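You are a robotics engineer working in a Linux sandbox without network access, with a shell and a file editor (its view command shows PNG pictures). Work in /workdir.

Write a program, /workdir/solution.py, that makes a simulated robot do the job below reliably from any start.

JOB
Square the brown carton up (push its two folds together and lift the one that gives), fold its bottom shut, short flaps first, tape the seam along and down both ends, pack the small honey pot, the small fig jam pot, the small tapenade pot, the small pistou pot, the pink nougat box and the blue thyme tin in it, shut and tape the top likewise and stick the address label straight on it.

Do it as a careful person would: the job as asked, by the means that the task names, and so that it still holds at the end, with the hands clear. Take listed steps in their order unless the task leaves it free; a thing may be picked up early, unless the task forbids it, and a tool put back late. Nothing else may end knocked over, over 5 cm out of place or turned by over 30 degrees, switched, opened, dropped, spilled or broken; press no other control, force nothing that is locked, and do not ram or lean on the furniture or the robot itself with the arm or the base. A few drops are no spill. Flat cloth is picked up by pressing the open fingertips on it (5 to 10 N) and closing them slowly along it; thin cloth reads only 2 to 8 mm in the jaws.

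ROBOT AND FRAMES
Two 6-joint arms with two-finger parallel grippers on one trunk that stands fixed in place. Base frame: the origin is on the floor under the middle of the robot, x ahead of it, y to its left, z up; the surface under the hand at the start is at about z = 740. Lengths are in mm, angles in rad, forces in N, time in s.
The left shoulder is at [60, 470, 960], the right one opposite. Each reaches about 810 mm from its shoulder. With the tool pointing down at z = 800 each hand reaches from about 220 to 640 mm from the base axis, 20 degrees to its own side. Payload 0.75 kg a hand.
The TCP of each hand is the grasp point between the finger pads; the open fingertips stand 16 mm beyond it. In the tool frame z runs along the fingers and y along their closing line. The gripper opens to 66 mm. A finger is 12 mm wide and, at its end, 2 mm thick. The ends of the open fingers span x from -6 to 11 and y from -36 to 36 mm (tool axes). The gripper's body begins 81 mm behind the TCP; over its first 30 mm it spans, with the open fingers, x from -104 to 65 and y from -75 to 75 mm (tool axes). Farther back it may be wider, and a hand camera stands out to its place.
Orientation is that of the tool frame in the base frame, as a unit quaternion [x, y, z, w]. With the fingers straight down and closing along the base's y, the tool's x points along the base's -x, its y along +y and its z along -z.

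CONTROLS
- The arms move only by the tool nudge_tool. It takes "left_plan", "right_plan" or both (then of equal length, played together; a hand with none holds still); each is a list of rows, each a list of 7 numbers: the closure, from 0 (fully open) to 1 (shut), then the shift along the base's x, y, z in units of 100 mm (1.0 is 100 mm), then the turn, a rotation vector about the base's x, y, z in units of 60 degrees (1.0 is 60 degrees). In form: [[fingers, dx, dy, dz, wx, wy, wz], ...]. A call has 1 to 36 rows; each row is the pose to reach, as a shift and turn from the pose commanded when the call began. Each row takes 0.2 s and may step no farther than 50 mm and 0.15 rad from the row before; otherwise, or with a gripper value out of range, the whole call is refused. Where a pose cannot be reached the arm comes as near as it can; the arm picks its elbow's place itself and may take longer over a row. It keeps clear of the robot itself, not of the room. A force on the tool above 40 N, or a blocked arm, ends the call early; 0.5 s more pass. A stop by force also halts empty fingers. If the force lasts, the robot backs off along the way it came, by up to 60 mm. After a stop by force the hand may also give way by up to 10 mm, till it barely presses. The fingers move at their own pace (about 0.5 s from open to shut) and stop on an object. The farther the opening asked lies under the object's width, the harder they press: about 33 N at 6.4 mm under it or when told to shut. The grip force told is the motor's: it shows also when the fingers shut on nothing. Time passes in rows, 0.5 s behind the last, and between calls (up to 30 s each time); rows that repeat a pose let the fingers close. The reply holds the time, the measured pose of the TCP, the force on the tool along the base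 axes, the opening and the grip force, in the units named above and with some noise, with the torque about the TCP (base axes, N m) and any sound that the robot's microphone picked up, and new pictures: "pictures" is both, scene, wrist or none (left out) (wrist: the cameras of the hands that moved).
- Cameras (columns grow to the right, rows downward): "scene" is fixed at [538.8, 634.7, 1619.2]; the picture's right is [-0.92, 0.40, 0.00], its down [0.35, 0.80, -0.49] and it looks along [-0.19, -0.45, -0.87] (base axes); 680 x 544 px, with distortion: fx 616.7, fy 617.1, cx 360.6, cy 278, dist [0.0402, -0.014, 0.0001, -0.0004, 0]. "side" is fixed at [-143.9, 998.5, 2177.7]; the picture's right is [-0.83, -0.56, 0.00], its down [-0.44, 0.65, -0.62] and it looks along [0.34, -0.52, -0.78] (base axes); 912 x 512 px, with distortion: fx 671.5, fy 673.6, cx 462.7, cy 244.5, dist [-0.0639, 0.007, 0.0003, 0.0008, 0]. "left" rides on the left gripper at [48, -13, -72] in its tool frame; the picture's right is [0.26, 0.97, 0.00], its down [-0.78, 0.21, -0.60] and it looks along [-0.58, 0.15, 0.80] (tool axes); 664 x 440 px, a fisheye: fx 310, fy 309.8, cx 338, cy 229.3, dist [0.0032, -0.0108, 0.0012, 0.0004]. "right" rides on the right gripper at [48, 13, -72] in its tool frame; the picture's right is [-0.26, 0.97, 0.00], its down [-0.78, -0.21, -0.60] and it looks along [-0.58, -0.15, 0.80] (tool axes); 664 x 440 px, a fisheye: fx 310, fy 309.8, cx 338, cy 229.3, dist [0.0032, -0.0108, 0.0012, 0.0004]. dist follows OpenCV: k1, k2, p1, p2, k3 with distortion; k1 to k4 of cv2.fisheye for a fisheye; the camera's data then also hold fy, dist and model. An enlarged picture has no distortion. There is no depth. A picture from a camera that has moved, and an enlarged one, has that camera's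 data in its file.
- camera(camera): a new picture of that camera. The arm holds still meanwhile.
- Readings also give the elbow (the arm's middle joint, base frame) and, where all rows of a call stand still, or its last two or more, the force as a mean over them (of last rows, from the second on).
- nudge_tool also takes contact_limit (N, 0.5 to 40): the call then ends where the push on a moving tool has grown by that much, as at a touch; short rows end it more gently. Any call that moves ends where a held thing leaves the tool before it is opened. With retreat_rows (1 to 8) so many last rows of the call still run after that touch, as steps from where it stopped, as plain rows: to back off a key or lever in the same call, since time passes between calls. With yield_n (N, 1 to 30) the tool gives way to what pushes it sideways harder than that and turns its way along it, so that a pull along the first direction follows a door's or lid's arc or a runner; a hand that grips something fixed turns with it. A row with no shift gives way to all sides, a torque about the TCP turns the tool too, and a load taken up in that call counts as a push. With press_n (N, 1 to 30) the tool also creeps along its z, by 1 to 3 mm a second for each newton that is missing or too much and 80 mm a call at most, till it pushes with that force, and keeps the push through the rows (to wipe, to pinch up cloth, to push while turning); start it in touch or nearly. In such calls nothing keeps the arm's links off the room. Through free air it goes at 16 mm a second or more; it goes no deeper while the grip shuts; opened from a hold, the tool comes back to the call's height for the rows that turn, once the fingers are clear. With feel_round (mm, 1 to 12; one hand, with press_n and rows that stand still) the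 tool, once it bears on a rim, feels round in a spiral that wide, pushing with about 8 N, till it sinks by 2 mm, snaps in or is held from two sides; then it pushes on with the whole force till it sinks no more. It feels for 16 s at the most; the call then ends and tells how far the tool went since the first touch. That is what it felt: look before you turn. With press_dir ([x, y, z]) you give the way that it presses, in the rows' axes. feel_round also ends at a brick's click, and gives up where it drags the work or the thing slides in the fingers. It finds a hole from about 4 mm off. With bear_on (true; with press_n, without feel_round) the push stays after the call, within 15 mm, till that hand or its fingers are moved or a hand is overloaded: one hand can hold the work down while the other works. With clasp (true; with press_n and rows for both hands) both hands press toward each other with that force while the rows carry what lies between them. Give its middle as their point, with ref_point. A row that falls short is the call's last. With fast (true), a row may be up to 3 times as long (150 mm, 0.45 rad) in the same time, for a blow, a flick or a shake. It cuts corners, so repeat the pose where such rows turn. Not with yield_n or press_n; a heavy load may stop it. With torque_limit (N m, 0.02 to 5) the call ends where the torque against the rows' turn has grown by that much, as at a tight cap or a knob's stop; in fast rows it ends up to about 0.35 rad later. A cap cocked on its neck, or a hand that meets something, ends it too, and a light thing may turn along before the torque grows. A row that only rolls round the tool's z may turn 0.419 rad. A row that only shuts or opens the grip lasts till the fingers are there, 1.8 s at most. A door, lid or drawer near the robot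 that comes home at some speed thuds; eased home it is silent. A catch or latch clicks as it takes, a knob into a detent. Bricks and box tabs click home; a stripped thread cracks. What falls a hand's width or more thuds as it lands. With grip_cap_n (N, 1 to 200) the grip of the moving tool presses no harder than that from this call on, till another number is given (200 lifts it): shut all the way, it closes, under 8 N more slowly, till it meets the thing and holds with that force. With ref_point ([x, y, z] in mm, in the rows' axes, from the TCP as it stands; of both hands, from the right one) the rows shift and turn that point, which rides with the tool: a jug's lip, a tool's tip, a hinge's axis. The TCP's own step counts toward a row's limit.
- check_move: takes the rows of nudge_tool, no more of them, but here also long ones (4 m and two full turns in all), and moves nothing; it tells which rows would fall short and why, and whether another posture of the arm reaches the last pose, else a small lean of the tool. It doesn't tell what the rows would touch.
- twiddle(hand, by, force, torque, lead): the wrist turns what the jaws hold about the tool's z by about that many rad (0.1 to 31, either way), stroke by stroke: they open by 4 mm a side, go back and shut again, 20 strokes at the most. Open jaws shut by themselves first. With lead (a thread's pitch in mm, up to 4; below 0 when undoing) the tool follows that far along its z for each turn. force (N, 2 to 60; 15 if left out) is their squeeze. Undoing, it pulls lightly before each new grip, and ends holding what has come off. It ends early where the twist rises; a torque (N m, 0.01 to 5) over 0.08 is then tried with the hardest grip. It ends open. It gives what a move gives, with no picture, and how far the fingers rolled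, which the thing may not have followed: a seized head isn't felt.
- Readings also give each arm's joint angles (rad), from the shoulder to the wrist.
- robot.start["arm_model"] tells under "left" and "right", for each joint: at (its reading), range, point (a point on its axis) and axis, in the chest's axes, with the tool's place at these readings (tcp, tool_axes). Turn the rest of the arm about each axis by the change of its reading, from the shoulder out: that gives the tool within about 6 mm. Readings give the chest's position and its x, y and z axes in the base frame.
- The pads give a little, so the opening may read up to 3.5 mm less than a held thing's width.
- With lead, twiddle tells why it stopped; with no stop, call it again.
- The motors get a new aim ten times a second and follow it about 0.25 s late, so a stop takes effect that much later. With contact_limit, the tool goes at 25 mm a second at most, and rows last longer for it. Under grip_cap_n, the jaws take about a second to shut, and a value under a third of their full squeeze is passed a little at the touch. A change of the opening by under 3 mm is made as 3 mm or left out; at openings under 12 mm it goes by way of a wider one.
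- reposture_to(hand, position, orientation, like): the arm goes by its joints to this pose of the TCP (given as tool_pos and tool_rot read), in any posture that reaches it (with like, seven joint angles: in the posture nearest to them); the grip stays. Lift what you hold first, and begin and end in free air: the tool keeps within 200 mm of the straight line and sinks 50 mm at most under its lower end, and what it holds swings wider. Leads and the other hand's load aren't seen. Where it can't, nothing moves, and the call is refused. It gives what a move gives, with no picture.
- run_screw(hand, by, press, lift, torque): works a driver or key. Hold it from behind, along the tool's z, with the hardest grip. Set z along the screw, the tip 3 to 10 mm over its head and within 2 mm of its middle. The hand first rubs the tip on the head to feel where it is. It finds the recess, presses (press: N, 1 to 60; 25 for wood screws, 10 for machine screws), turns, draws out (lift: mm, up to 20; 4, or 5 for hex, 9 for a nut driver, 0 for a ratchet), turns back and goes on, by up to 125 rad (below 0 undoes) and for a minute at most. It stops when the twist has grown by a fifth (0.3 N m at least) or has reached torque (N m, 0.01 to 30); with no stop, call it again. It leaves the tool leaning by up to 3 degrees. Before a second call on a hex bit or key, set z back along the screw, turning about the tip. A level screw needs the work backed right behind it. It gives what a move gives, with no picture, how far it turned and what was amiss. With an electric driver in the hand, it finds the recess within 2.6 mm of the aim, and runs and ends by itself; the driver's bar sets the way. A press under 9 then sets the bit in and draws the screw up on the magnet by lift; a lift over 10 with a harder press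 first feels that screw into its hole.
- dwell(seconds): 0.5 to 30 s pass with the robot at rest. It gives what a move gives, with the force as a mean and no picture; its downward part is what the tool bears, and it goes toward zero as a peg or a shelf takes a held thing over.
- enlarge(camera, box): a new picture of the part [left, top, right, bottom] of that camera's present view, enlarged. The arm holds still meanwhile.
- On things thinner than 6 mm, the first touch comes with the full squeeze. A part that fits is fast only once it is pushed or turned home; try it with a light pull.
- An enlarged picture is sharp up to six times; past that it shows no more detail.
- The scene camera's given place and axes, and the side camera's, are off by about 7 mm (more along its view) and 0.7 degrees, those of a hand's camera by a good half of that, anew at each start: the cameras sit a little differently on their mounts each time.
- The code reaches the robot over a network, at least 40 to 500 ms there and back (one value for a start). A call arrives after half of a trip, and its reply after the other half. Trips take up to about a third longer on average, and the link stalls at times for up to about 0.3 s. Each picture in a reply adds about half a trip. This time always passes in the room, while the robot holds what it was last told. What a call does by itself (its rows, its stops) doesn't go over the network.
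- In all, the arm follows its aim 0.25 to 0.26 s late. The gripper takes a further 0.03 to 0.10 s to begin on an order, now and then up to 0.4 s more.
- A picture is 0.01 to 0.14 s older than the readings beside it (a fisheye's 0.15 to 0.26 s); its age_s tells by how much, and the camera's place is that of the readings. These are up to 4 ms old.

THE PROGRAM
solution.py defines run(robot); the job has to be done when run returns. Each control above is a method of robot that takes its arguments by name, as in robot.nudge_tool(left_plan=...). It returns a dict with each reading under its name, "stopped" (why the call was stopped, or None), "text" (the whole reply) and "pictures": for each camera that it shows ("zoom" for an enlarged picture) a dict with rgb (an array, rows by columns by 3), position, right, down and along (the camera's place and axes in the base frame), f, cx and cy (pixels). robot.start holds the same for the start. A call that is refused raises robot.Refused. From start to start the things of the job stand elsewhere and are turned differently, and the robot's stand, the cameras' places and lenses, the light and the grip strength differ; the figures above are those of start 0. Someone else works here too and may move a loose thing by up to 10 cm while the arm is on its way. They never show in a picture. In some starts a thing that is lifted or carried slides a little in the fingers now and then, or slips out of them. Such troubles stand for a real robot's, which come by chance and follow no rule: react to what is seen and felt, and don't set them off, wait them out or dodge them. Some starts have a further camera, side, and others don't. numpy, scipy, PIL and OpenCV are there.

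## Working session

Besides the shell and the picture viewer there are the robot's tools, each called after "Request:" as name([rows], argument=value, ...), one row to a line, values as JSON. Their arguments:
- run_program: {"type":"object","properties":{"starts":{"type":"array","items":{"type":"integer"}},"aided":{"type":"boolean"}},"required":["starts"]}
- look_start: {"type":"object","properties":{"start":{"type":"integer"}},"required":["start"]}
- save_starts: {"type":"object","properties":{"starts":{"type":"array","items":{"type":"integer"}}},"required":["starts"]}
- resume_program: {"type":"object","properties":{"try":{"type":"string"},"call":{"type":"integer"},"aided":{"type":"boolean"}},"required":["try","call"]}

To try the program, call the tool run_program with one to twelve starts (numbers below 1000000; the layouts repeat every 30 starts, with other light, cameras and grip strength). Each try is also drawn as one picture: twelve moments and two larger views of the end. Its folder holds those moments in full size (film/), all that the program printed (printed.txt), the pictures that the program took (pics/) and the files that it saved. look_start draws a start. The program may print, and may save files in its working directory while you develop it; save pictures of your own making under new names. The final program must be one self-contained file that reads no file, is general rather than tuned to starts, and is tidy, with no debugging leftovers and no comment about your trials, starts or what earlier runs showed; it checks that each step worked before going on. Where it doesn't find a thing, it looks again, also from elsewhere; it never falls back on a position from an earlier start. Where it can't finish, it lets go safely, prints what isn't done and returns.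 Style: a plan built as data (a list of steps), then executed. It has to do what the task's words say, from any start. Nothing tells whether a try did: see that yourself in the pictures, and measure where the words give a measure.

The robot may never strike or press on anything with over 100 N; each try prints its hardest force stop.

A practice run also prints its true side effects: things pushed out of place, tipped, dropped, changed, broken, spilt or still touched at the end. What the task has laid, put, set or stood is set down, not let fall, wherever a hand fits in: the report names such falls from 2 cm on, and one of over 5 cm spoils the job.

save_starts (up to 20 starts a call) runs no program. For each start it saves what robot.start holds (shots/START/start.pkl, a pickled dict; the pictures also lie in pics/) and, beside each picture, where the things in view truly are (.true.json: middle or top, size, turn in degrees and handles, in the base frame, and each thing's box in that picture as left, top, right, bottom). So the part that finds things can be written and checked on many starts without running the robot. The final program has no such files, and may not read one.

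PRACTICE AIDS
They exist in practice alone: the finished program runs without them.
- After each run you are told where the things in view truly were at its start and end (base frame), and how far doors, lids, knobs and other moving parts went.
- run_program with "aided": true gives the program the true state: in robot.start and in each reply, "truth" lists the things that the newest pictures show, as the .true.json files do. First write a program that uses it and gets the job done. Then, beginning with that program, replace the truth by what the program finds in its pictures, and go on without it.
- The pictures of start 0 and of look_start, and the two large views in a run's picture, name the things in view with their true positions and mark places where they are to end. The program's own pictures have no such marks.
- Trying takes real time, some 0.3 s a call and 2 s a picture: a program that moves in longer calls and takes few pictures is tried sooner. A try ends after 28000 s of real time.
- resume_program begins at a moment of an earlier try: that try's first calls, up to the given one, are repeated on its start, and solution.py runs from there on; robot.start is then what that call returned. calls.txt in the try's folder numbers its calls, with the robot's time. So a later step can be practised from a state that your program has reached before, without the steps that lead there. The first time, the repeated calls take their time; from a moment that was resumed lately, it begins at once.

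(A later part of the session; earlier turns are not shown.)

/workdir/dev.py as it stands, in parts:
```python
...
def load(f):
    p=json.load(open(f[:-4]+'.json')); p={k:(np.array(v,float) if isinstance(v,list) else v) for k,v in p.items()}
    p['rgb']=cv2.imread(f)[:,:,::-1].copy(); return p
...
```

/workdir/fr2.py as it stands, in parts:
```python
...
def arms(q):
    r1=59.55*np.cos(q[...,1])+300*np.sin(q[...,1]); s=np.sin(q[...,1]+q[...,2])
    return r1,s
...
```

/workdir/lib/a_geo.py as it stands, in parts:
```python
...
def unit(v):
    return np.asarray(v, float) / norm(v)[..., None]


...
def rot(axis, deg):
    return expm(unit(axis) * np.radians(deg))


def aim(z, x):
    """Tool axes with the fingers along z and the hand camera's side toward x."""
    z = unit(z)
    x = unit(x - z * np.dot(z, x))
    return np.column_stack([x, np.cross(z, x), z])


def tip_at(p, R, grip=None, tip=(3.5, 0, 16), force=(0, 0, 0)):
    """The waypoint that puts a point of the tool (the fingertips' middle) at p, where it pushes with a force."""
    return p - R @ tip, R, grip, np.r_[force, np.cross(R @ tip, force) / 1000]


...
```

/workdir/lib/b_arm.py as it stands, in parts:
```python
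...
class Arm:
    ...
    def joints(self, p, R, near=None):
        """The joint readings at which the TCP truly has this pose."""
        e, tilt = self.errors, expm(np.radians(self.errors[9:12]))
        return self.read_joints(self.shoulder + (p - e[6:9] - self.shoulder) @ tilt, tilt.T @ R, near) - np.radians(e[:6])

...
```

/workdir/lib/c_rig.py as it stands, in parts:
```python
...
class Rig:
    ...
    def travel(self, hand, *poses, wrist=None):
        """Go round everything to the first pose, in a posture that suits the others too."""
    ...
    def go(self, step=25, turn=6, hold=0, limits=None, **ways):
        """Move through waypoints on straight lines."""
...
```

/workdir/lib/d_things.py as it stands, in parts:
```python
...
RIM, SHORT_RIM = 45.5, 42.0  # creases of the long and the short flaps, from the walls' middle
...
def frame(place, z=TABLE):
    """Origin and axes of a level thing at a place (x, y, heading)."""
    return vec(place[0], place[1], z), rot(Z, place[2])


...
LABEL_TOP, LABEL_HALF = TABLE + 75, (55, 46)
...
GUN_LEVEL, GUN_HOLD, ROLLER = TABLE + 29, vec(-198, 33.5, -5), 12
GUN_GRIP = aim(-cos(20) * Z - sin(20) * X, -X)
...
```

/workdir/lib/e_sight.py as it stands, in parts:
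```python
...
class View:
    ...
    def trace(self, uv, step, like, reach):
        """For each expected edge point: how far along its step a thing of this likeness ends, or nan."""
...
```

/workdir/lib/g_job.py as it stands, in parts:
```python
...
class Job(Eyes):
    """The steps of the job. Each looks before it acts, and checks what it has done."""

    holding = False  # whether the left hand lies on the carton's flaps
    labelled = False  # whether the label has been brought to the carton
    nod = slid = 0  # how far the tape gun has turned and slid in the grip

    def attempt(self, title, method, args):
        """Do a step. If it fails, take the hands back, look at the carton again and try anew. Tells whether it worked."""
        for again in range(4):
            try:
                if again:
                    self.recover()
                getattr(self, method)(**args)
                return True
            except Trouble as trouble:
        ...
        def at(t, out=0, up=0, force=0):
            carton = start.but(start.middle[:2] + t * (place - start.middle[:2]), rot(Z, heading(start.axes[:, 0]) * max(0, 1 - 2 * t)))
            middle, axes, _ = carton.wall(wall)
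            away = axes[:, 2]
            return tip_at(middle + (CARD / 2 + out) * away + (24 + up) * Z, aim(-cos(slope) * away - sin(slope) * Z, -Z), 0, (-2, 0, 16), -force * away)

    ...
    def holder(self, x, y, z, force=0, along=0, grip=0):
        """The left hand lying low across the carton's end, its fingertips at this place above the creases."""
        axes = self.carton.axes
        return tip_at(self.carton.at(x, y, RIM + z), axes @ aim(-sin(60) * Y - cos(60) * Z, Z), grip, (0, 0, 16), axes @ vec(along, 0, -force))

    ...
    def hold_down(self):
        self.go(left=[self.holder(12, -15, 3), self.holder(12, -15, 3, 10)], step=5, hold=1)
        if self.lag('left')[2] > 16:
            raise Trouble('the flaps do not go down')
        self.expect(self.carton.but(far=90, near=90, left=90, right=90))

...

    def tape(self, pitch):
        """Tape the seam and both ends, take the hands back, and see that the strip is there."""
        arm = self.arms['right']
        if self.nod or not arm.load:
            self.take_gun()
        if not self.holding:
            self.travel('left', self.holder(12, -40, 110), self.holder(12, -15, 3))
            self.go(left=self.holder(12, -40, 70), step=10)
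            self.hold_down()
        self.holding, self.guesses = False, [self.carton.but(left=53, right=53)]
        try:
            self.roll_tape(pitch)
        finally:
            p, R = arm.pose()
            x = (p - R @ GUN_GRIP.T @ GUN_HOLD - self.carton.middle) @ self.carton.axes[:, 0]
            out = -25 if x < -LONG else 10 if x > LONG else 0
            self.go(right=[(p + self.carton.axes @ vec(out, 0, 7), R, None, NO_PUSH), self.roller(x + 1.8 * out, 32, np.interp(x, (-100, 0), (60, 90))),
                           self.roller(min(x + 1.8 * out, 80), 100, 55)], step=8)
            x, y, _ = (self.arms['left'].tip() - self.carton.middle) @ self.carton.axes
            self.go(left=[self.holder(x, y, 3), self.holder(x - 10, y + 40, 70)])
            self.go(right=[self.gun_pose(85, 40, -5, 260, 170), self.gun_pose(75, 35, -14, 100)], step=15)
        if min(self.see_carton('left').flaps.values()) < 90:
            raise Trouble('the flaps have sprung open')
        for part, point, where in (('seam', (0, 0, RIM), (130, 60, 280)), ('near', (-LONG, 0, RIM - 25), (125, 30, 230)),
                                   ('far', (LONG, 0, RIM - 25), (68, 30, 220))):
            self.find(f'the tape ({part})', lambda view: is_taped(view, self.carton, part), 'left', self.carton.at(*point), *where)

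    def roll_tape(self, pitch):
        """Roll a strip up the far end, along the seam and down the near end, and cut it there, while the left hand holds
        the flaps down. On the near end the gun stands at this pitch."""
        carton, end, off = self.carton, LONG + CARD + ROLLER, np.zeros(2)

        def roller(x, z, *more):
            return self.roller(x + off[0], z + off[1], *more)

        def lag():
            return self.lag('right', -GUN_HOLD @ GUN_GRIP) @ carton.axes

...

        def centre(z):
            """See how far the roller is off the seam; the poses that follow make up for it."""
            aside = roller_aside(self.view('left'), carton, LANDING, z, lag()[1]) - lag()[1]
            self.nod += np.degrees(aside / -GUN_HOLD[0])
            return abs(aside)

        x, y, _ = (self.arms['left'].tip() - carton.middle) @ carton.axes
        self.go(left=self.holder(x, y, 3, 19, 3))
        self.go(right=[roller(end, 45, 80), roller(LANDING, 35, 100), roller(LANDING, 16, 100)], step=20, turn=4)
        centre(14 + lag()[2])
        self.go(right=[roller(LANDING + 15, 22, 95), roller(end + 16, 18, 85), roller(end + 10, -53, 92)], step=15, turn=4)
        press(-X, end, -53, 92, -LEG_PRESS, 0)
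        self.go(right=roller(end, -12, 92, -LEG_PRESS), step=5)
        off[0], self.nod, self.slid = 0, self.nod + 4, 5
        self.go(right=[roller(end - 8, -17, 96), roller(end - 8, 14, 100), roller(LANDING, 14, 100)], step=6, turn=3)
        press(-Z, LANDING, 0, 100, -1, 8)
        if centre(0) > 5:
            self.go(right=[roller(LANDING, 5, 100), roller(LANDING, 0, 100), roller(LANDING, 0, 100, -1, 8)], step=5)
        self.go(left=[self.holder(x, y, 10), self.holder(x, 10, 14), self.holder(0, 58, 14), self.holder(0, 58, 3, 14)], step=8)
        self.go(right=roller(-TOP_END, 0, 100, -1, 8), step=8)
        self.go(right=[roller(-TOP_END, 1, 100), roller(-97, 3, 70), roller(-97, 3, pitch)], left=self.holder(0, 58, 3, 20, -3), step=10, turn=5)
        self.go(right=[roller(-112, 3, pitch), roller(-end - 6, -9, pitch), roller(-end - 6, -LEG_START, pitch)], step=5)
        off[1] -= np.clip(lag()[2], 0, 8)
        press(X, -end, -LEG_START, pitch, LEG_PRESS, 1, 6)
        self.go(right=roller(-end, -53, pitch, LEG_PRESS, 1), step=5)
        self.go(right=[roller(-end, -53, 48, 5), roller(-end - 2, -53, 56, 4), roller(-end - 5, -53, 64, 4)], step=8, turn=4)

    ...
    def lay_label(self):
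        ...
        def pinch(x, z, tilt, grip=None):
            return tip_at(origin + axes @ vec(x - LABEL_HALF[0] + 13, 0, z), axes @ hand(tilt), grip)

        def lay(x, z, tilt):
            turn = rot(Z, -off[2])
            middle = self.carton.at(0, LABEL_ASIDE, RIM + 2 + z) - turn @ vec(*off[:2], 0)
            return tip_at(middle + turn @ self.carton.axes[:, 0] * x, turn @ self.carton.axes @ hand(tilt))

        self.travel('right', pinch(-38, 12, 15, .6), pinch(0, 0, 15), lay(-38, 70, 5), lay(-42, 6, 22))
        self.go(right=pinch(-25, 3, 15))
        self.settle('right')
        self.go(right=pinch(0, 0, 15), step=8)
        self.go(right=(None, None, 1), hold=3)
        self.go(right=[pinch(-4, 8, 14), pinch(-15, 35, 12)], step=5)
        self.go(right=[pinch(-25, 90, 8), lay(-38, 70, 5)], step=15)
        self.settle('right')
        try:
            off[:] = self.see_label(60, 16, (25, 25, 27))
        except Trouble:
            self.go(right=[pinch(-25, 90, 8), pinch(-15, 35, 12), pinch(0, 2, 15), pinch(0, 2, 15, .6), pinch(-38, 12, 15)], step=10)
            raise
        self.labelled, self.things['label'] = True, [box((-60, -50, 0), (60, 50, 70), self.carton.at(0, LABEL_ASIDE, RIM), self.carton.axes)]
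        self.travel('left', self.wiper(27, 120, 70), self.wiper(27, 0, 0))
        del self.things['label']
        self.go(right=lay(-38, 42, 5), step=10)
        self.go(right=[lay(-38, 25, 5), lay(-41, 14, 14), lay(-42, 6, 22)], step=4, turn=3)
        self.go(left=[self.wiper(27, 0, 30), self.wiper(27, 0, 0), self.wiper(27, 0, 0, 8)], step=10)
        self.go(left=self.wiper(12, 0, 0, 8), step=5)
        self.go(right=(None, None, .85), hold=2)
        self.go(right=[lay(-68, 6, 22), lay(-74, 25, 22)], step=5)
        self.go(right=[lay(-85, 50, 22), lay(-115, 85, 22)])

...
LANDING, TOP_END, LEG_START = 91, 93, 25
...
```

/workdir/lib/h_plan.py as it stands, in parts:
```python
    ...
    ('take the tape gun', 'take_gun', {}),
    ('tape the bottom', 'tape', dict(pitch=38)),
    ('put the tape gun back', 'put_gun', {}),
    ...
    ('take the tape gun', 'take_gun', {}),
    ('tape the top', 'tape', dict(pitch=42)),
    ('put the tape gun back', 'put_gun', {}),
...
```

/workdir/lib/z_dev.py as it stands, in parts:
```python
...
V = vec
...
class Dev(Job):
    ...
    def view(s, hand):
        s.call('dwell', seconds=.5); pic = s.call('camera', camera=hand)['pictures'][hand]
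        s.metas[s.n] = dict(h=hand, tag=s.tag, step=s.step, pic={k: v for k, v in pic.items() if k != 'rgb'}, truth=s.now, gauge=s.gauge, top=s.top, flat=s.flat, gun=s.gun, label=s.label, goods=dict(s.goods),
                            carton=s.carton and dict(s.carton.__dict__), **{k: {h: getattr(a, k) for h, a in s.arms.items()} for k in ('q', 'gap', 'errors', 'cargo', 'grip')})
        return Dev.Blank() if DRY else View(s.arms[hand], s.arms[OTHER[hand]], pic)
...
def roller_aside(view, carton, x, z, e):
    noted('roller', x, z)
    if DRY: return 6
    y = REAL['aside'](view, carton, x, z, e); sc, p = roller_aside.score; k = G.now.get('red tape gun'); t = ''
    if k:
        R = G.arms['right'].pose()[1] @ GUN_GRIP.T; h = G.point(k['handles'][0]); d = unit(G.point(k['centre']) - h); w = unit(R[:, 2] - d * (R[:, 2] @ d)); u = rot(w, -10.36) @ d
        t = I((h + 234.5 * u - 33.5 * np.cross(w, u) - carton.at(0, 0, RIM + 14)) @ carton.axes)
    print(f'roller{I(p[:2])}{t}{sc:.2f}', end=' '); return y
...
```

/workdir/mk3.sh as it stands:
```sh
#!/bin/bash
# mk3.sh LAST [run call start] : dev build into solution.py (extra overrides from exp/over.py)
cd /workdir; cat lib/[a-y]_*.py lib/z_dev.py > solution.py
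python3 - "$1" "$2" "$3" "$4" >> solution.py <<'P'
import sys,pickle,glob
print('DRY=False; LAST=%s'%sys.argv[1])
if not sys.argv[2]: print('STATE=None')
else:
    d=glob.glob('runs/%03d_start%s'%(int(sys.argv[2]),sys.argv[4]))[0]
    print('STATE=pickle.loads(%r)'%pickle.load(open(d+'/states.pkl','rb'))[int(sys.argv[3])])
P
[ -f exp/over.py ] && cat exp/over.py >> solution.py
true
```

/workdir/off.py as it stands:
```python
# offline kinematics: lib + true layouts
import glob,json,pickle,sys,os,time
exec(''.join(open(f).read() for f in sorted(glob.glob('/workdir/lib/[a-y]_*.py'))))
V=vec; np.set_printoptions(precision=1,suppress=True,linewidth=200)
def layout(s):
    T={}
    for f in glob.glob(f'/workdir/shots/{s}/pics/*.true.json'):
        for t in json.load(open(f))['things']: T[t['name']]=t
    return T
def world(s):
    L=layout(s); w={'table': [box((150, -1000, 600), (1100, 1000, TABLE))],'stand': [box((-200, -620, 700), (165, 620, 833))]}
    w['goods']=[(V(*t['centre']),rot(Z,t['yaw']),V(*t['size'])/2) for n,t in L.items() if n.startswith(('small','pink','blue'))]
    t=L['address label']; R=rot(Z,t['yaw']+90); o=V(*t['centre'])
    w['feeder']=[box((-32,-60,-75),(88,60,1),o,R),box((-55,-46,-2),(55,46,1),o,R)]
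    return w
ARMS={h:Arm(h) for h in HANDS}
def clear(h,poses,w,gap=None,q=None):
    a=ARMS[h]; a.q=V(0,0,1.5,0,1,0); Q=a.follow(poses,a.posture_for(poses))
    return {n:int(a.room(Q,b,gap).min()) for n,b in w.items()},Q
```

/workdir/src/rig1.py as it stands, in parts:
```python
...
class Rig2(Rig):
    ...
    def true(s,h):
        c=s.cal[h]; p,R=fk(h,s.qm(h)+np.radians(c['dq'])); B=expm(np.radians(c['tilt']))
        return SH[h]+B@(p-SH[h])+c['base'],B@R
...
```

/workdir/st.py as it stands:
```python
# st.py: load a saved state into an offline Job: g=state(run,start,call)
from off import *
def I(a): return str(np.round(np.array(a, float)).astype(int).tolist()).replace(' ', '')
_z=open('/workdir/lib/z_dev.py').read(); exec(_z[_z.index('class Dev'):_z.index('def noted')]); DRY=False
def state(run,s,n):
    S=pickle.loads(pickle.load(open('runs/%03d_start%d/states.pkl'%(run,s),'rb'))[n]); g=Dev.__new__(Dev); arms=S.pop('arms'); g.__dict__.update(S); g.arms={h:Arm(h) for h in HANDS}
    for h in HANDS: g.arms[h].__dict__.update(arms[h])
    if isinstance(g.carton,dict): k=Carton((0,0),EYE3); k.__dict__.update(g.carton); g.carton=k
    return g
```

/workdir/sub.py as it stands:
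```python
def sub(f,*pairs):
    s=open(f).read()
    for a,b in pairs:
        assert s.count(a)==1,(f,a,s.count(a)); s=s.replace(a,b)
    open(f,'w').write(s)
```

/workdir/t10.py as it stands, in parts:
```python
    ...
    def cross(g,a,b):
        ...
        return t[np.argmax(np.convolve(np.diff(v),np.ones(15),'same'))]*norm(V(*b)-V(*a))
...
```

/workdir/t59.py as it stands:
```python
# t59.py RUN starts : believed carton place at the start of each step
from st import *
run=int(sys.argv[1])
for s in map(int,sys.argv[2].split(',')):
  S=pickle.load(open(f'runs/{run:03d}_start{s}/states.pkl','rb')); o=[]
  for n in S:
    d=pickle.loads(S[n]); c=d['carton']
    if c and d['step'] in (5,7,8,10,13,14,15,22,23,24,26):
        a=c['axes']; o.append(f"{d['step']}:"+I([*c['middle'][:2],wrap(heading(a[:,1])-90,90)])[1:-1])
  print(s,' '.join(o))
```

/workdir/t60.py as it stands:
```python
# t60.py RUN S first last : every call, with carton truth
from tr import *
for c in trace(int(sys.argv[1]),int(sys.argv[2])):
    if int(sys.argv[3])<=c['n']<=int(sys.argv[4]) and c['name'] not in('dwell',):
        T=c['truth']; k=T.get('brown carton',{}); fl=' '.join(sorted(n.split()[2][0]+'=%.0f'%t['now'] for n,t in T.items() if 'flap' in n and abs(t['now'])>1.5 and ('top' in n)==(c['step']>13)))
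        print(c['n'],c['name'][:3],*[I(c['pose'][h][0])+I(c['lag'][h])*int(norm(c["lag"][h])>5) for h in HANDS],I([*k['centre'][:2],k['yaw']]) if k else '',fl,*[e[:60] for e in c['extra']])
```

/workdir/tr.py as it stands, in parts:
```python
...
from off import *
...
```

View /workdir/v/a.png

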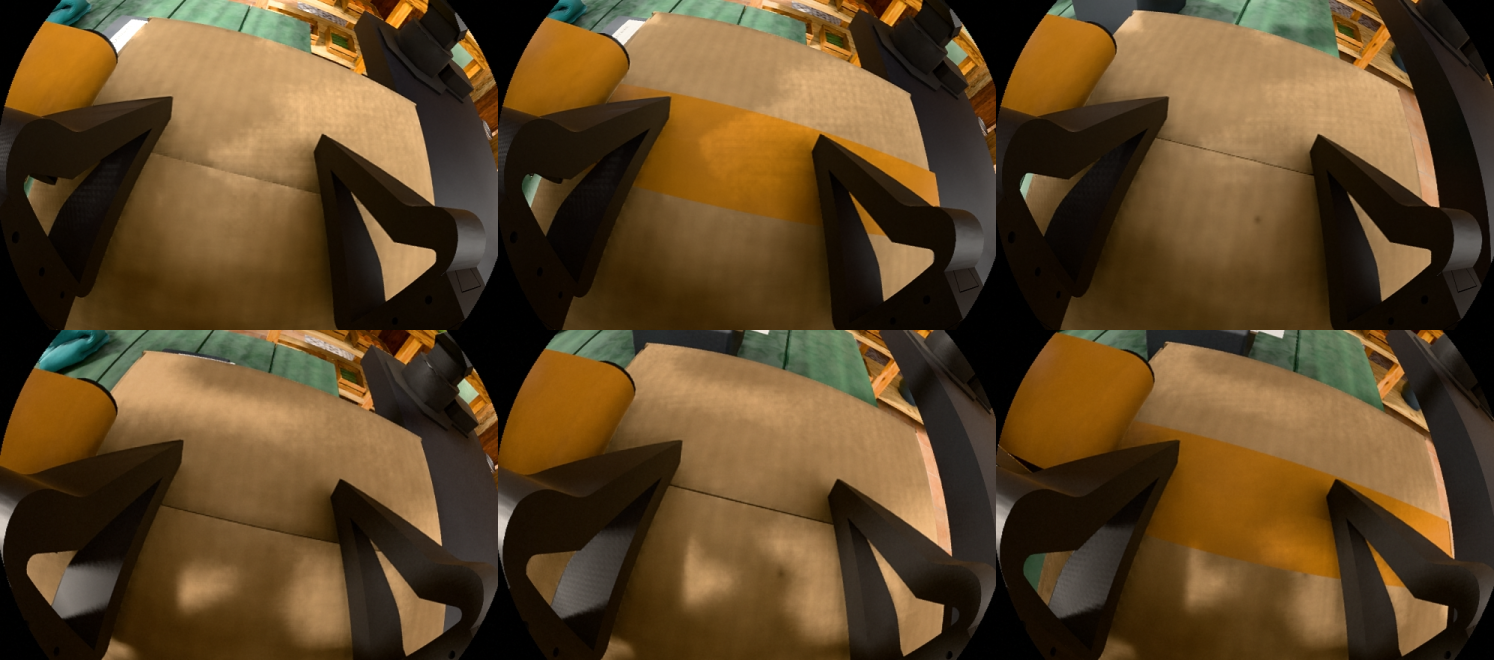

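```bash
cd /workdir && export OMP_NUM_THREADS=1 && cat > t64.py <<'E'
# t64.py RUN starts n: per call from gun pick-up on: true roller y (true carton frame), in-hand nod, twist, slide, hand's own y error at the roller
from st import *
run=int(sys.argv[1]); N=int(sys.argv[3])
for s in map(int,sys.argv[2].split(',')):
  T=pickle.load(open(f'runs/{run:03d}_start{s}/trace.pkl','rb')); S=pickle.load(open(f'runs/{run:03d}_start{s}/states.pkl','rb'))
  for step in (9,25):
    n0=[n for n in S if pickle.loads(S[n])['step']==step]
    if not n0: continue
    g=state(run,s,n0[0]); c=g.carton; pt=g.point; out=[]
    for t in [t for t in T if t['n']>=n0[0]-2 and t['name']=='nudge_tool'][:N]:
        k=t['truth'].get('red tape gun'); p,R=t['pose']['right']; G=R@GUN_GRIP.T; g.now=t['truth']
        if not k: continue
        h=pt(k['handles'][0]); d=unit(pt(k['centre'])-h); w=unit(G[:,2]-d*(G[:,2]@d)); u=rot(w,-10.36)@d; r=h+234.5*u-33.5*np.cross(w,u); uu=G.T@u
        e=G.T@(r-(p-G@GUN_HOLD))
        out.append(I([((r-c.at(0,0,RIM+14))@c.axes)[1], (t['rlag']@c.axes)[1]])+'%.1f'%np.degrees(np.arcsin(uu[2]))+I(e))
    print(s,step,*out)
E
python3 t64.py 81 2,53,34,16 9
```

```text
2 9 [-418,1]-0.2[-2,-1,0] [-417,1]-0.3[-2,-1,-1] [-414,4]-0.0[-2,-1,0] [-415,4]0.1[-2,0,0] [3,2]-0.3[-2,-2,-1] [11,2]-0.4[-2,-1,-1] [5,-7]-0.8[4,53,-3] [6,-8]-1.3[4,60,-5] [9,-7]-2.0[3,61,-6]
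2 25 [-421,-1]-0.0[-1,1,0] [-420,1]0.3[-1,1,0] [-416,3]-0.5[-1,-1,-2] [-418,3]-0.1[-2,-2,0] [2,1]-0.1[-1,-3,-1] [9,1]-0.2[-2,-2,-2] [13,-7]-3.4[4,58,-13] [12,-9]-3.4[4,65,-13] [14,-6]-3.4[3,69,-12]
53 9 [-408,2]-0.1[1,-2,0] [-406,0]-0.4[1,-1,-3] [-400,5]-0.7[1,-1,-4] [-400,4]-0.8[0,-1,-5] [7,2]-0.9[1,-3,-5] [3,1]-0.8[1,-4,-5] [-1,-7]-1.3[6,58,-7] [-2,-8]-1.2[5,66,-6] [0,-7]-1.6[5,69,-8]
53 25 [-414,1]0.4[3,-3,2] [-413,0]0.1[2,-1,0] [-406,4]-0.5[2,0,-3] [-408,4]-0.1[2,-1,-1] [4,2]-0.1[2,-4,-2] [6,3]-0.7[2,-3,-3] [7,-6]-3.3[8,61,-13] [6,-7]-3.4[7,69,-13] [8,-7]-3.5[6,74,-13]
34 9 [-419,1]-0.3[4,0,-1] [-421,-3]-0.8[3,1,-3] [-416,0]-1.0[3,4,-4] [-418,-1]-0.6[3,1,-2] [10,0]-2.5[1,-1,-10] [-2,-2]-2.2[1,0,-9] [-6,-8]-2.4[7,55,-10] [-6,-9]-2.7[6,62,-11] [-6,-8]-2.4[5,63,-10]
34 25 [-426,-1]0.2[6,3,2] [-428,-3]-1.2[4,4,-3] [-424,1]-1.3[4,3,-3] [-424,1]-1.3[5,4,-3] [2,-2]-1.1[0,1,-4] [3,0]-0.5[0,1,-2] [2,-7]-2.0[6,57,-7] [2,-9]-2.7[5,63,-9] [3,-8]-2.6[4,65,-9]
16 9 [-453,0]-0.2[-1,1,-1] [-453,-2]-0.5[-1,-1,-2] [-452,1]0.0[-1,-1,0] [-451,1]-0.5[-1,1,-1] [1,1]-0.1[-1,2,0] [0,-2]-0.4[-2,-1,-2] [-5,-9]-0.8[4,54,-3] [-6,-10]-0.6[4,57,-2] [-6,-10]-0.9[4,60,-2]
16 25 [-470,-1]0.3[0,3,3] [-470,0]-0.8[0,0,-1] [-468,3]-0.6[1,-2,0] [-470,3]0.0[1,0,2] [2,1]-0.7[0,0,-1] [6,1]-1.0[0,1,-1] [2,-6]-1.3[5,55,-3] [-1,-8]-1.2[4,63,-2] [-2,-7]-0.9[5,64,-1]
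```

```bash
cd /workdir && export OMP_NUM_THREADS=1 && rm exp/over.py
python3 t60.py 81 16 525 545; cat runs/081_start16/printed.txt | tail -8 | cut -c1-300; python3 t60.py 81 6 195 215
```

```text
525 nud [532,84,893][1,0,6] [370,-468,852] [407,66,0] b=90 f=90 r=90
526 rep [532,84,893][1,0,6] [374,-320,962][4,148,108] [407,66,0] b=90 f=90 r=90
527 nud [532,84,893][1,0,6] [373,-321,961] [407,66,0] b=90 f=90 r=90
529 cam [532,84,892][1,0,6] [373,-321,961] [407,66,0] b=90 f=90 r=90 taken
530 nud [532,84,892][1,0,6] [373,-320,961] [407,66,0] b=90 f=90 r=90
531 rep [532,84,892][1,0,6] [325,-332,913][-46,-12,-49] [407,66,0] b=90 f=90 r=90
532 rep [532,84,892][1,0,6] [333,-310,834][7,23,-79] [407,66,0] f=90 r=90
533 nud [532,84,892][1,0,6] [333,-309,831] [407,66,0] f=90 r=90 right hand out of reach, approached as far as the arm can: r
535 nud [532,84,892] [333,-309,831] [407,66,0] f=90 r=90
536 nud [533,100,904] [333,-309,831] [407,66,0] f=90 r=90
537 nud [533,100,904] [334,-308,833] [407,66,0] f=90 r=90
538 nud [533,101,905] [333,-310,873] [407,66,0] f=90 r=90
539 rep [283,168,1059][-250,68,155] [333,-311,873] [407,66,0] b=90 f=90 l=90
541 cam [282,168,1059] [333,-311,873] [407,66,0] b=90 f=90 l=90 taken
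542 rep [282,168,1059] [334,-314,940][1,-5,69] [407,66,0] b=90 f=90 l=90
543 nud [282,169,1058] [335,-314,941] [407,66,0] b=90 f=90 l=90
545 cam [282,169,1058] [334,-314,941] [407,66,0] b=90 f=90 l=90 taken
0#0 1#56 2#65 3#80 4#100 5#115 6#129 7#142 8#176 9#189 roller[92,-1][91,1,12]0.50 roller[94,3][95,1,0]0.52 10#227 11#232 12#232 13#246 14#262 15#273 16#293 17#313 18#333 19#353 (nougat box unseen #362) Could not pack the nougat box: the nougat box is not where it was.
20#391 21#412 22#426 23#437 24#468 25#481 roller[91,-2][88,4,11]0.52 roller[90,11][89,10,1]0.49 26#520 27#525 Could not stick the label on: a move was stopped: out of reach.
Could not stick the label on: a move was stopped: out of reach.
Could not stick the label on: a move was stopped: out of reach.
Could not stick the label on: a move was stopped: out of reach.
GAVE UP 27 579
195 nud [407,-49,938] [483,-400,995] [394,58,-180] b=90 f=87 l=90 r=90
196 nud [413,-45,938][6,4,0] [483,-400,996] [394,57,-180] b=90 f=88 l=90 r=90
197 nud [416,-43,938][8,6,0] [552,-35,1144] [394,57,-180] b=90 f=88 l=90 r=90
199 cam [416,-43,938][8,6,0] [552,-35,1143] [394,57,-180] b=90 f=88 l=90 r=90 taken
200 nud [416,-43,938][9,6,0] [560,-32,1082] [394,57,-180] b=90 f=88 l=90 r=90
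201 nud [416,-43,938][9,7,0] [551,-37,1084] [382,58,-180] b=90 f=88 l=90 r=90 heard: rip
202 nud [416,-42,938][9,7,0] [540,-37,1085] [374,58,-180] b=90 f=88 l=90 r=90
203 nud [416,-42,938][9,7,0] [539,-36,1122] [373,59,-180] b=90 f=88 l=90 r=90 heard: rip
204 nud [416,-42,938][9,7,0] [548,-33,1147] [373,59,-180] b=90 f=88 l=90 r=90
205 nud [416,-42,938][9,7,0] [552,-33,1122][1,2,-13] [373,58,-180] b=90 f=90 l=90 r=90 heard: rip
206 nud [417,-42,938][10,7,0] [381,-34,1224] [373,58,-180] b=90 f=90 l=90 r=90 heard: snap
207 nud [408,-1,1005] [381,-33,1223] [373,57,-180] b=90 f=90 l=90 r=90
208 nud [408,0,1005] [484,-400,994] [373,57,-180] b=90 f=90 l=90 r=90
209 nud [408,1,1006] [484,-401,994] [373,57,-180] b=90 f=90 l=90 r=90
210 nud [408,1,1006] [484,-401,994] [373,57,-180] b=90 f=90 l=90 r=90
211 nud [408,1,1006] [483,-399,992] [373,57,-180] b=90 f=90 l=90 r=90
212 nud [408,1,1006] [495,-457,993] [373,57,-180] b=90 f=90 l=90 r=90
213 rep [271,155,1107][-138,155,101] [495,-458,992] [373,57,-180] b=90 f=90 l=90 r=90
215 cam [271,156,1106] [495,-458,992] [373,57,-180] b=90 f=90 l=90 r=90 taken
```

```bash
cd /workdir && export OMP_NUM_THREADS=1 && cat > t65.py <<'E'
# t65.py RUN starts: carton displacement, holder lag and forces during the tapings
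from tr import *
import sys
run=int(sys.argv[1])
for s in map(int,sys.argv[2].split(',')):
  T=trace(run,s)
  for step in (9,25):
    R=[c for c in T if c['step']==step and c['name']=='nudge_tool' and 'brown carton' in c['truth']][:17]
    if not R: continue
    p=np.array([[*c['truth']['brown carton']['centre'][:2],c['truth']['brown carton']['yaw']] for c in R]); p-=p[0]; p[:,2]=(p[:,2]+180)%360-180
    print(s,step,'dx',I(p[:,0]),'yaw',I([p[:,2].min(),p[:,2].max()]),'holder',I(R[3]['lag']['left']),I(R[3]['force']['left']),'F',I(R[5]['force']['right']))
E
python3 t65.py 81 2,6,16,28,34,53;python3 t65.py 79 1,4,8,10
```

```text
2 9 dx [0,0,0,0,0,0,0,0,0,0,0,0,0,0,0,0,0] yaw [0,0] holder [5,2,1] [-2,-2,16] F [6,-1,-10]
2 25 dx [0,0,0,0,0,0,0,0,0,0,0,0,0,0,0,0,0] yaw [0,0] holder [2,-1,1] [-10,10,23] F [18,6,-11]
6 9 dx [0,0,0,-12,-20,-21,-21,-21,-21,-21,-21,-21,-21,-21,-21,-21,-21] yaw [0,0] holder [9,7,0] [0,-1,16] F [7,0,-10]
6 25 dx [0,0,0,0,0,0,0,0,0,0,0,0,0,0,0,0,0] yaw [0,0] holder [4,2,0] [-6,3,18] F [7,0,-10]
16 9 dx [0,0,0,0,0,0,0,0,0,0,0,0,0,0,0,0,0] yaw [0,0] holder [12,3,0] [-1,0,19] F [8,0,-11]
16 25 dx [0,0,0,0,0,0,0,0,0,0,0,0,0,0,0,0,0] yaw [0,0] holder [5,-2,1] [-6,3,19] F [14,4,-11]
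1 9 dx [0,0,0,-6,-6,-6,-6,-6,-6,-6,-6,-6,-6,-6,-6,-6,-6] yaw [0,1] holder [10,8,1] [0,0,15] F [18,9,-4]
1 25 dx [0,0,0,0,0,0,0,0,0,0,0,0,0,0,0,0,0] yaw [0,0] holder [5,2,2] [2,-4,18] F [15,8,-8]
4 9 dx [0,0,-8,-8,-8,-8,-8,-8] yaw [0,0] holder [10,7,0] [1,-2,16] F [17,8,-5]
4 25 dx [0,0,-42,-42,-42,-42,-42,-42,-42,-42,-42,-43,-43,-43,-43,-43,-43] yaw [0,1] holder [27,1,23] [-5,3,3] F [-7,2,-1]
8 9 dx [0,0,0,0,0,0,0,0] yaw [0,0] holder [7,2,0] [-5,2,17] F [17,9,-5]
8 25 dx [0,0,0,0,0,0,0,0,0,0,0,0,0,0,0,0,0] yaw [0,0] holder [9,1,1] [-3,0,19] F [18,8,-7]
10 9 dx [0,0,0,0,0,0,0,0] yaw [0,0] holder [4,3,1] [1,-3,15] F [18,10,-5]
10 25 dx [0,0,0,0,0,0,0,0,0,0,0,0,0,0,0,0,0] yaw [0,0] holder [6,0,1] [-5,2,19] F [17,9,-10]Traceback (most recent call last):
  File "/workdir/t65.py", line 11, in <module>
    print(s,step,'dx',I(p[:,0]),'yaw',I([p[:,2].min(),p[:,2].max()]),'holder',I(R[3]['lag']['left']),I(R[3]['force']['left']),'F',I(R[5]['force']['right']))
                                                                                ~^^^
IndexError: list index out of range
```

```bash
cd /workdir && export OMP_NUM_THREADS=1 && cat > t66.py <<'E'
from st import *
T=pickle.load(open('runs/081_start16/trace.pkl','rb'))
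g=state(81,16,525); a=g.arms['right']
for t in T:
    if any('reach' in e for e in t['extra']):
        p,R=t['pose']['right']; q=a.joints(p,R); print(t['n'],t['extra'],I(p),[I(np.degrees(x)) for x in q], I(p-200*R[:,2]))
print(g.label)
import json,glob
for s in range(30):
    L={t['name']:t for f in glob.glob(f'/workdir/shots/{s}/pics/*.true.json') for t in json.load(open(f))['things']}
    t=L['address label']; print(s,I([*t['centre'][:2],t['yaw']+90]),end=' ')
E
python3 t66.py; sed -n 520,545p runs/081_start16/calls.txt | cut -c1-200
```

```text
533 ["right hand out of reach, approached as far as the arm can: row 1 (row 1: the arm would meet the robot's body; short by 15.0 mm and 0.0 rad)"] [333,-309,831] ['[67,32,148,-105,74,-93]', '[67,32,148,75,-76,87]'] [142,-278,881]
548 ["right hand out of reach, approached as far as the arm can: row 1 (row 1: the arm would meet the robot's body; short by 13.0 mm and 0.0 rad)"] [334,-309,830] ['[66,32,148,-105,74,-93]', '[66,32,148,75,-76,87]'] [143,-280,881]
563 ["right hand out of reach, approached as far as the arm can: row 1 (row 1: the arm would meet the robot's body; short by 14.0 mm and 0.0 rad)"] [333,-310,830] ['[66,33,149,-106,75,-92]', '[66,33,149,74,-77,88]'] [141,-283,880]
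578 ["right hand out of reach, approached as far as the arm can: row 1 (row 1: the arm would meet the robot's body; short by 15.0 mm and 0.0 rad)"] [332,-310,831] ['[67,32,148,-104,74,-93]', '[67,32,148,76,-76,87]'] [141,-278,881]
[ 425.9 -300.6    5.5]
0 [486,-254,1] 1 [487,-258,-3] 2 [564,-255,-5] 3 [492,-265,0] 4 [521,-252,-7] 5 [542,-265,0] 6 [542,-265,0] 7 [442,-315,0] 8 [542,-265,0] 9 [470,-263,-1] 10 [440,-253,2] 11 [552,-251,2] 12 [446,-258,3] 13 [492,-265,0] 14 [492,-265,0] 15 [492,-265,0] 16 [431,-306,6] 17 [573,-302,4] 18 [457,-307,4] 19 [498,-314,0] 20 [519,-304,5] 21 [482,-257,-1] 22 [518,-257,-1] 23 [492,-265,0] 24 [451,-292,-13] 25 [509,-304,-2] 26 [487,-255,2] 27 [492,-265,0] 28 [467,-308,7] 29 [517,-300,-2] 520 970.1 s camera
521 972.0 s nudge_tool
522 973.6 s nudge_tool
523 979.0 s nudge_tool
524 981.3 s nudge_tool
525 982.7 s nudge_tool
526 984.1 s reposture_to
527 985.1 s nudge_tool
528 986.2 s dwell
529 986.3 s camera
530 987.8 s nudge_tool
531 990.0 s reposture_to
532 991.5 s reposture_to
533 992.4 s nudge_tool
534 994.0 s dwell
535 995.2 s nudge_tool
536 996.2 s nudge_tool
537 997.4 s nudge_tool
538 998.9 s nudge_tool
539 1001.0 s reposture_to
540 1002.1 s dwell
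541 1002.2 s camera
542 1004.3 s reposture_to
543 1005.5 s nudge_tool
544 1006.6 s dwell
545 1006.7 s camera
```

```bash
cd /workdir && export OMP_NUM_THREADS=1 && cat > t67.py <<'E'
from st import *
g=state(81,16,525); a=g.arms['right']; B=g.things['stand']
def hand(t): return rot(Y,t)@rot(Z,-15)@aim(X,Y)
def room(p):
    q=a.joints(*p[:2])[0]; return '%.0f'%a.room(q[None],B,26).min()+I(np.degrees(q[[1,2,4]]))
for lab in (g.label,V(420,-250,0),V(445,-292,-13),V(400,-300,0)):
  origin,axes=frame(lab,LABEL_TOP)
  def pinch(x,z,t): return tip_at(origin+axes@V(x-42,0,z),axes@hand(t))
  print(I(lab),[room(pinch(*w)) for w in ((-38,12,15),(-25,3,15),(0,0,15))],[room(pinch(*w)) for w in ((-38,15,22),(-25,7,22),(0,0,22),(-4,8,20),(-15,40,15),(-25,90,8))])
for cx in (385,391,400,407):
  def lay(x,z,t): return tip_at(V(cx+x,10,834+z),hand(t))
  print(cx,[room(lay(*w)) for w in ((-38,42,5),(-38,25,5),(-37,31,9),(-41,14,14),(-42,6,22),(-68,6,22),(-74,25,22),(-115,85,22))])
E
python3 t67.py; python3 t59.py 81 2,6,16,28,34,53 2>&1 | cut -c1-250
```

```text
[426,-301,6] ['1[32,147,74]', '-3[35,146,74]', '-0[35,143,74]'] ['24[25,148,66]', '20[27,147,66]', '23[29,143,65]', '22[29,144,67]', '33[25,147,72]', '57[18,149,78]']
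[420,-250,0] ['-0[34,133,74]', '-4[36,132,74]', '-2[37,130,73]'] ['23[28,134,68]', '20[30,133,67]', '23[32,130,66]', '22[32,131,68]', '33[29,133,73]', '56[23,135,81]']
[445,-292,-13] ['11[36,126,77]', '5[38,125,76]', '10[39,123,75]'] ['36[31,127,71]', '35[33,126,70]', '37[34,124,68]', '35[34,124,70]', '42[31,126,76]', '63[26,127,83]']
[400,-300,0] ['-4[32,144,74]', '-8[35,142,74]', '-5[36,140,74]'] ['11[25,145,68]', '13[28,144,67]', '16[30,141,66]', '15[29,142,68]', '27[25,144,73]', '37[19,146,81]']
385 ['18[59,64,92]', '1[61,63,91]', '20[59,64,89]', '18[59,64,87]', '33[56,65,83]', '8[56,66,85]', '3[53,67,86]', '46[46,68,92]']
391 ['19[59,64,91]', '2[61,63,91]', '21[59,64,89]', '19[59,64,86]', '36[56,64,83]', '14[56,66,85]', '9[53,67,86]', '42[46,68,92]']
400 ['20[59,63,90]', '3[62,62,90]', '23[59,63,88]', '22[59,63,86]', '39[57,64,82]', '23[56,65,84]', '17[54,66,85]', '49[46,67,91]']
407 ['21[60,63,90]', '4[62,62,90]', '24[59,63,88]', '23[59,63,85]', '41[57,63,82]', '30[56,65,83]', '24[54,66,85]', '51[47,67,90]']
2 5:403,31,0 7:393,-49,0 8:392,-39,0 10:388,-44,-1 13:389,-2,3 14:394,31,1 15:398,78,0 22:398,79,0 23:402,-25,0 24:403,-28,1
6 5:408,30,-1 7:394,-51,0 8:392,-40,0 10:362,-44,4 13:395,-1,2 14:398,28,1 15:395,77,0 22:397,78,0 23:403,-29,1 24:403,-31,1 26:405,-31,1
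16 5:407,29,-2 7:393,-50,0 8:391,-42,-1 10:390,-48,-1 13:390,-2,4 14:399,27,0 15:399,78,0 22:400,76,0 23:402,-27,0 24:403,-28,0 26:403,-28,0
28 5:408,31,-1 7:396,-50,0 8:394,-40,0 10:394,-45,1 13:392,0,2 14:402,29,1 15:402,78,0 22:401,78,0 23:404,-27,0 24:407,-30,1 26:407,-30,1
34 5:407,30,-1 7:399,-50,1 8:401,-39,1 10:399,-46,1 13:388,-2,4 14:398,28,1 15:398,79,0 22:398,78,0 23:402,-27,0 24:404,-28,1 26:403,-28,1
53 5:406,29,-1 7:394,-52,1 8:394,-43,1 10:394,-48,1 13:393,-2,4 14:398,28,0 15:397,76,0 22:397,76,0 23:402,-27,0 24:405,-31,0 26:405,-31,0
```

```bash
cd /workdir && export OMP_NUM_THREADS=1 && cat > /tmp/p.py <<'E'
import sys; sys.path.insert(0,'/workdir')
from sub import sub
sub('lib/g_job.py',
("    nod = slid = 0  # how far the tape gun has turned and slid in the grip\n",
 "    nod = slid = 0  # how far the tape gun has turned and slid in the grip\n    veer = 0  # how far its roller has been seen to veer aside on the far end\n"),
("self.go(left=[self.holder(12, -15, 3), self.holder(12, -15, 3, 10)], step=5, hold=1)","self.go(left=[self.holder(12, -18, 3), self.holder(12, -18, 3, 10)], step=5, hold=1)"),
("    def tape(self, pitch):","    def tape(self, **how):"),
("            self.roll_tape(pitch)","            self.roll_tape(**how)"),
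("""    def roll_tape(self, pitch):
        \"\"\"Roll a strip up the far end, along the seam and down the near end, and cut it there, while the left hand holds
        the flaps down. On the near end the gun stands at this pitch.\"\"\"""",
"""    def roll_tape(self, weight, lead, pitch):
        \"\"\"Roll a strip up the far end, along the seam and down the near end, and cut it there, while the left hand bears on
        the flaps with a weight. The roller starts a lead to the right, as it veers left. On the near end the gun has this pitch.\"\"\""""),
("""        def centre(z):
            \"\"\"See how far the roller is off the seam; the poses that follow make up for it.\"\"\"
            aside = roller_aside(self.view('left'), carton, LANDING, z, lag()[1]) - lag()[1]
            self.nod += np.degrees(aside / -GUN_HOLD[0])
            return abs(aside)
""","""        def aside(z):
            return roller_aside(self.view('left'), carton, LANDING, z, lag()[1]) - lag()[1]

        def steer(right):
            self.nod += np.degrees(right / -GUN_HOLD[0])
"""),
("self.go(left=self.holder(x, y, 3, 19, 3))","self.go(left=self.holder(x, y, 3, weight, 3))"),
("        centre(14 + lag()[2])\n","        steer(.6 * aside(14 + lag()[2]) + lead + self.veer)\n"),
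("""        if centre(0) > 5:
""","""        left = aside(0)
        steer(left)
        self.veer += np.clip(left / 2, -4, 6)
        if abs(left) > 5:
"""),
("left=self.holder(0, 58, 3, 20, -3)","left=self.holder(0, 58, 3, weight, -3)"),
("self.travel('right', pinch(-38, 12, 15, .6), pinch(0, 0, 15), lay(-38, 70, 5), lay(-42, 6, 22))\n        self.go(right=pinch(-25, 3, 15))",
 "self.travel('right', pinch(-38, 15, 22, .6), pinch(0, 0, 22), lay(-38, 70, 5), lay(-42, 6, 22))\n        self.go(right=pinch(-25, 6, 22))"),
("self.go(right=pinch(0, 0, 15), step=8)","self.go(right=pinch(0, 0, 22), step=8)"),
("self.go(right=[pinch(-4, 8, 14), pinch(-15, 35, 12)], step=5)","self.go(right=[pinch(-4, 8, 19), pinch(-15, 38, 14)], step=5)"),
("[pinch(-25, 90, 8), pinch(-15, 35, 12), pinch(0, 2, 15), pinch(0, 2, 15, .6), pinch(-38, 12, 15)]","[pinch(-25, 90, 8), pinch(-15, 38, 14), pinch(0, 2, 20), pinch(0, 2, 20, .6), pinch(-38, 15, 22)]"),
("self.go(right=lay(-38, 42, 5), step=10)\n        self.go(right=[lay(-38, 25, 5), lay(-41, 14, 14), lay(-42, 6, 22)]","self.go(right=lay(-38, 45, 7), step=10)\n        self.go(right=[lay(-38, 28, 7), lay(-41, 14, 15), lay(-42, 6, 22)]"),
)
sub('lib/h_plan.py',("dict(pitch=38)","dict(weight=25, lead=4, pitch=38)"),("dict(pitch=42)","dict(weight=20, lead=10, pitch=42)"))
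E
python3 /tmp/p.py && ./mk3.sh 99 && python3 dry3.py 16 12
```

```text
sim 943 s, cpu 27 s
9 r card 2 16:-1 12:-1 #136 
13 r feeder 2 12:2 16:5 #199 
14 r feeder 1 12:5 #209 
19 l board 2 12:2 16:2 #304 
20 l board 2 12:8 16:8 #325 
21 l LIMIT 2 12:0 16:0 #343 [[33,47,41,17,81,32],[33,47,48,17,75,30]]
25 r card 2 12:-6 16:-6 #414 
27 r feeder 2 12:-1 16:-1 #460 
```

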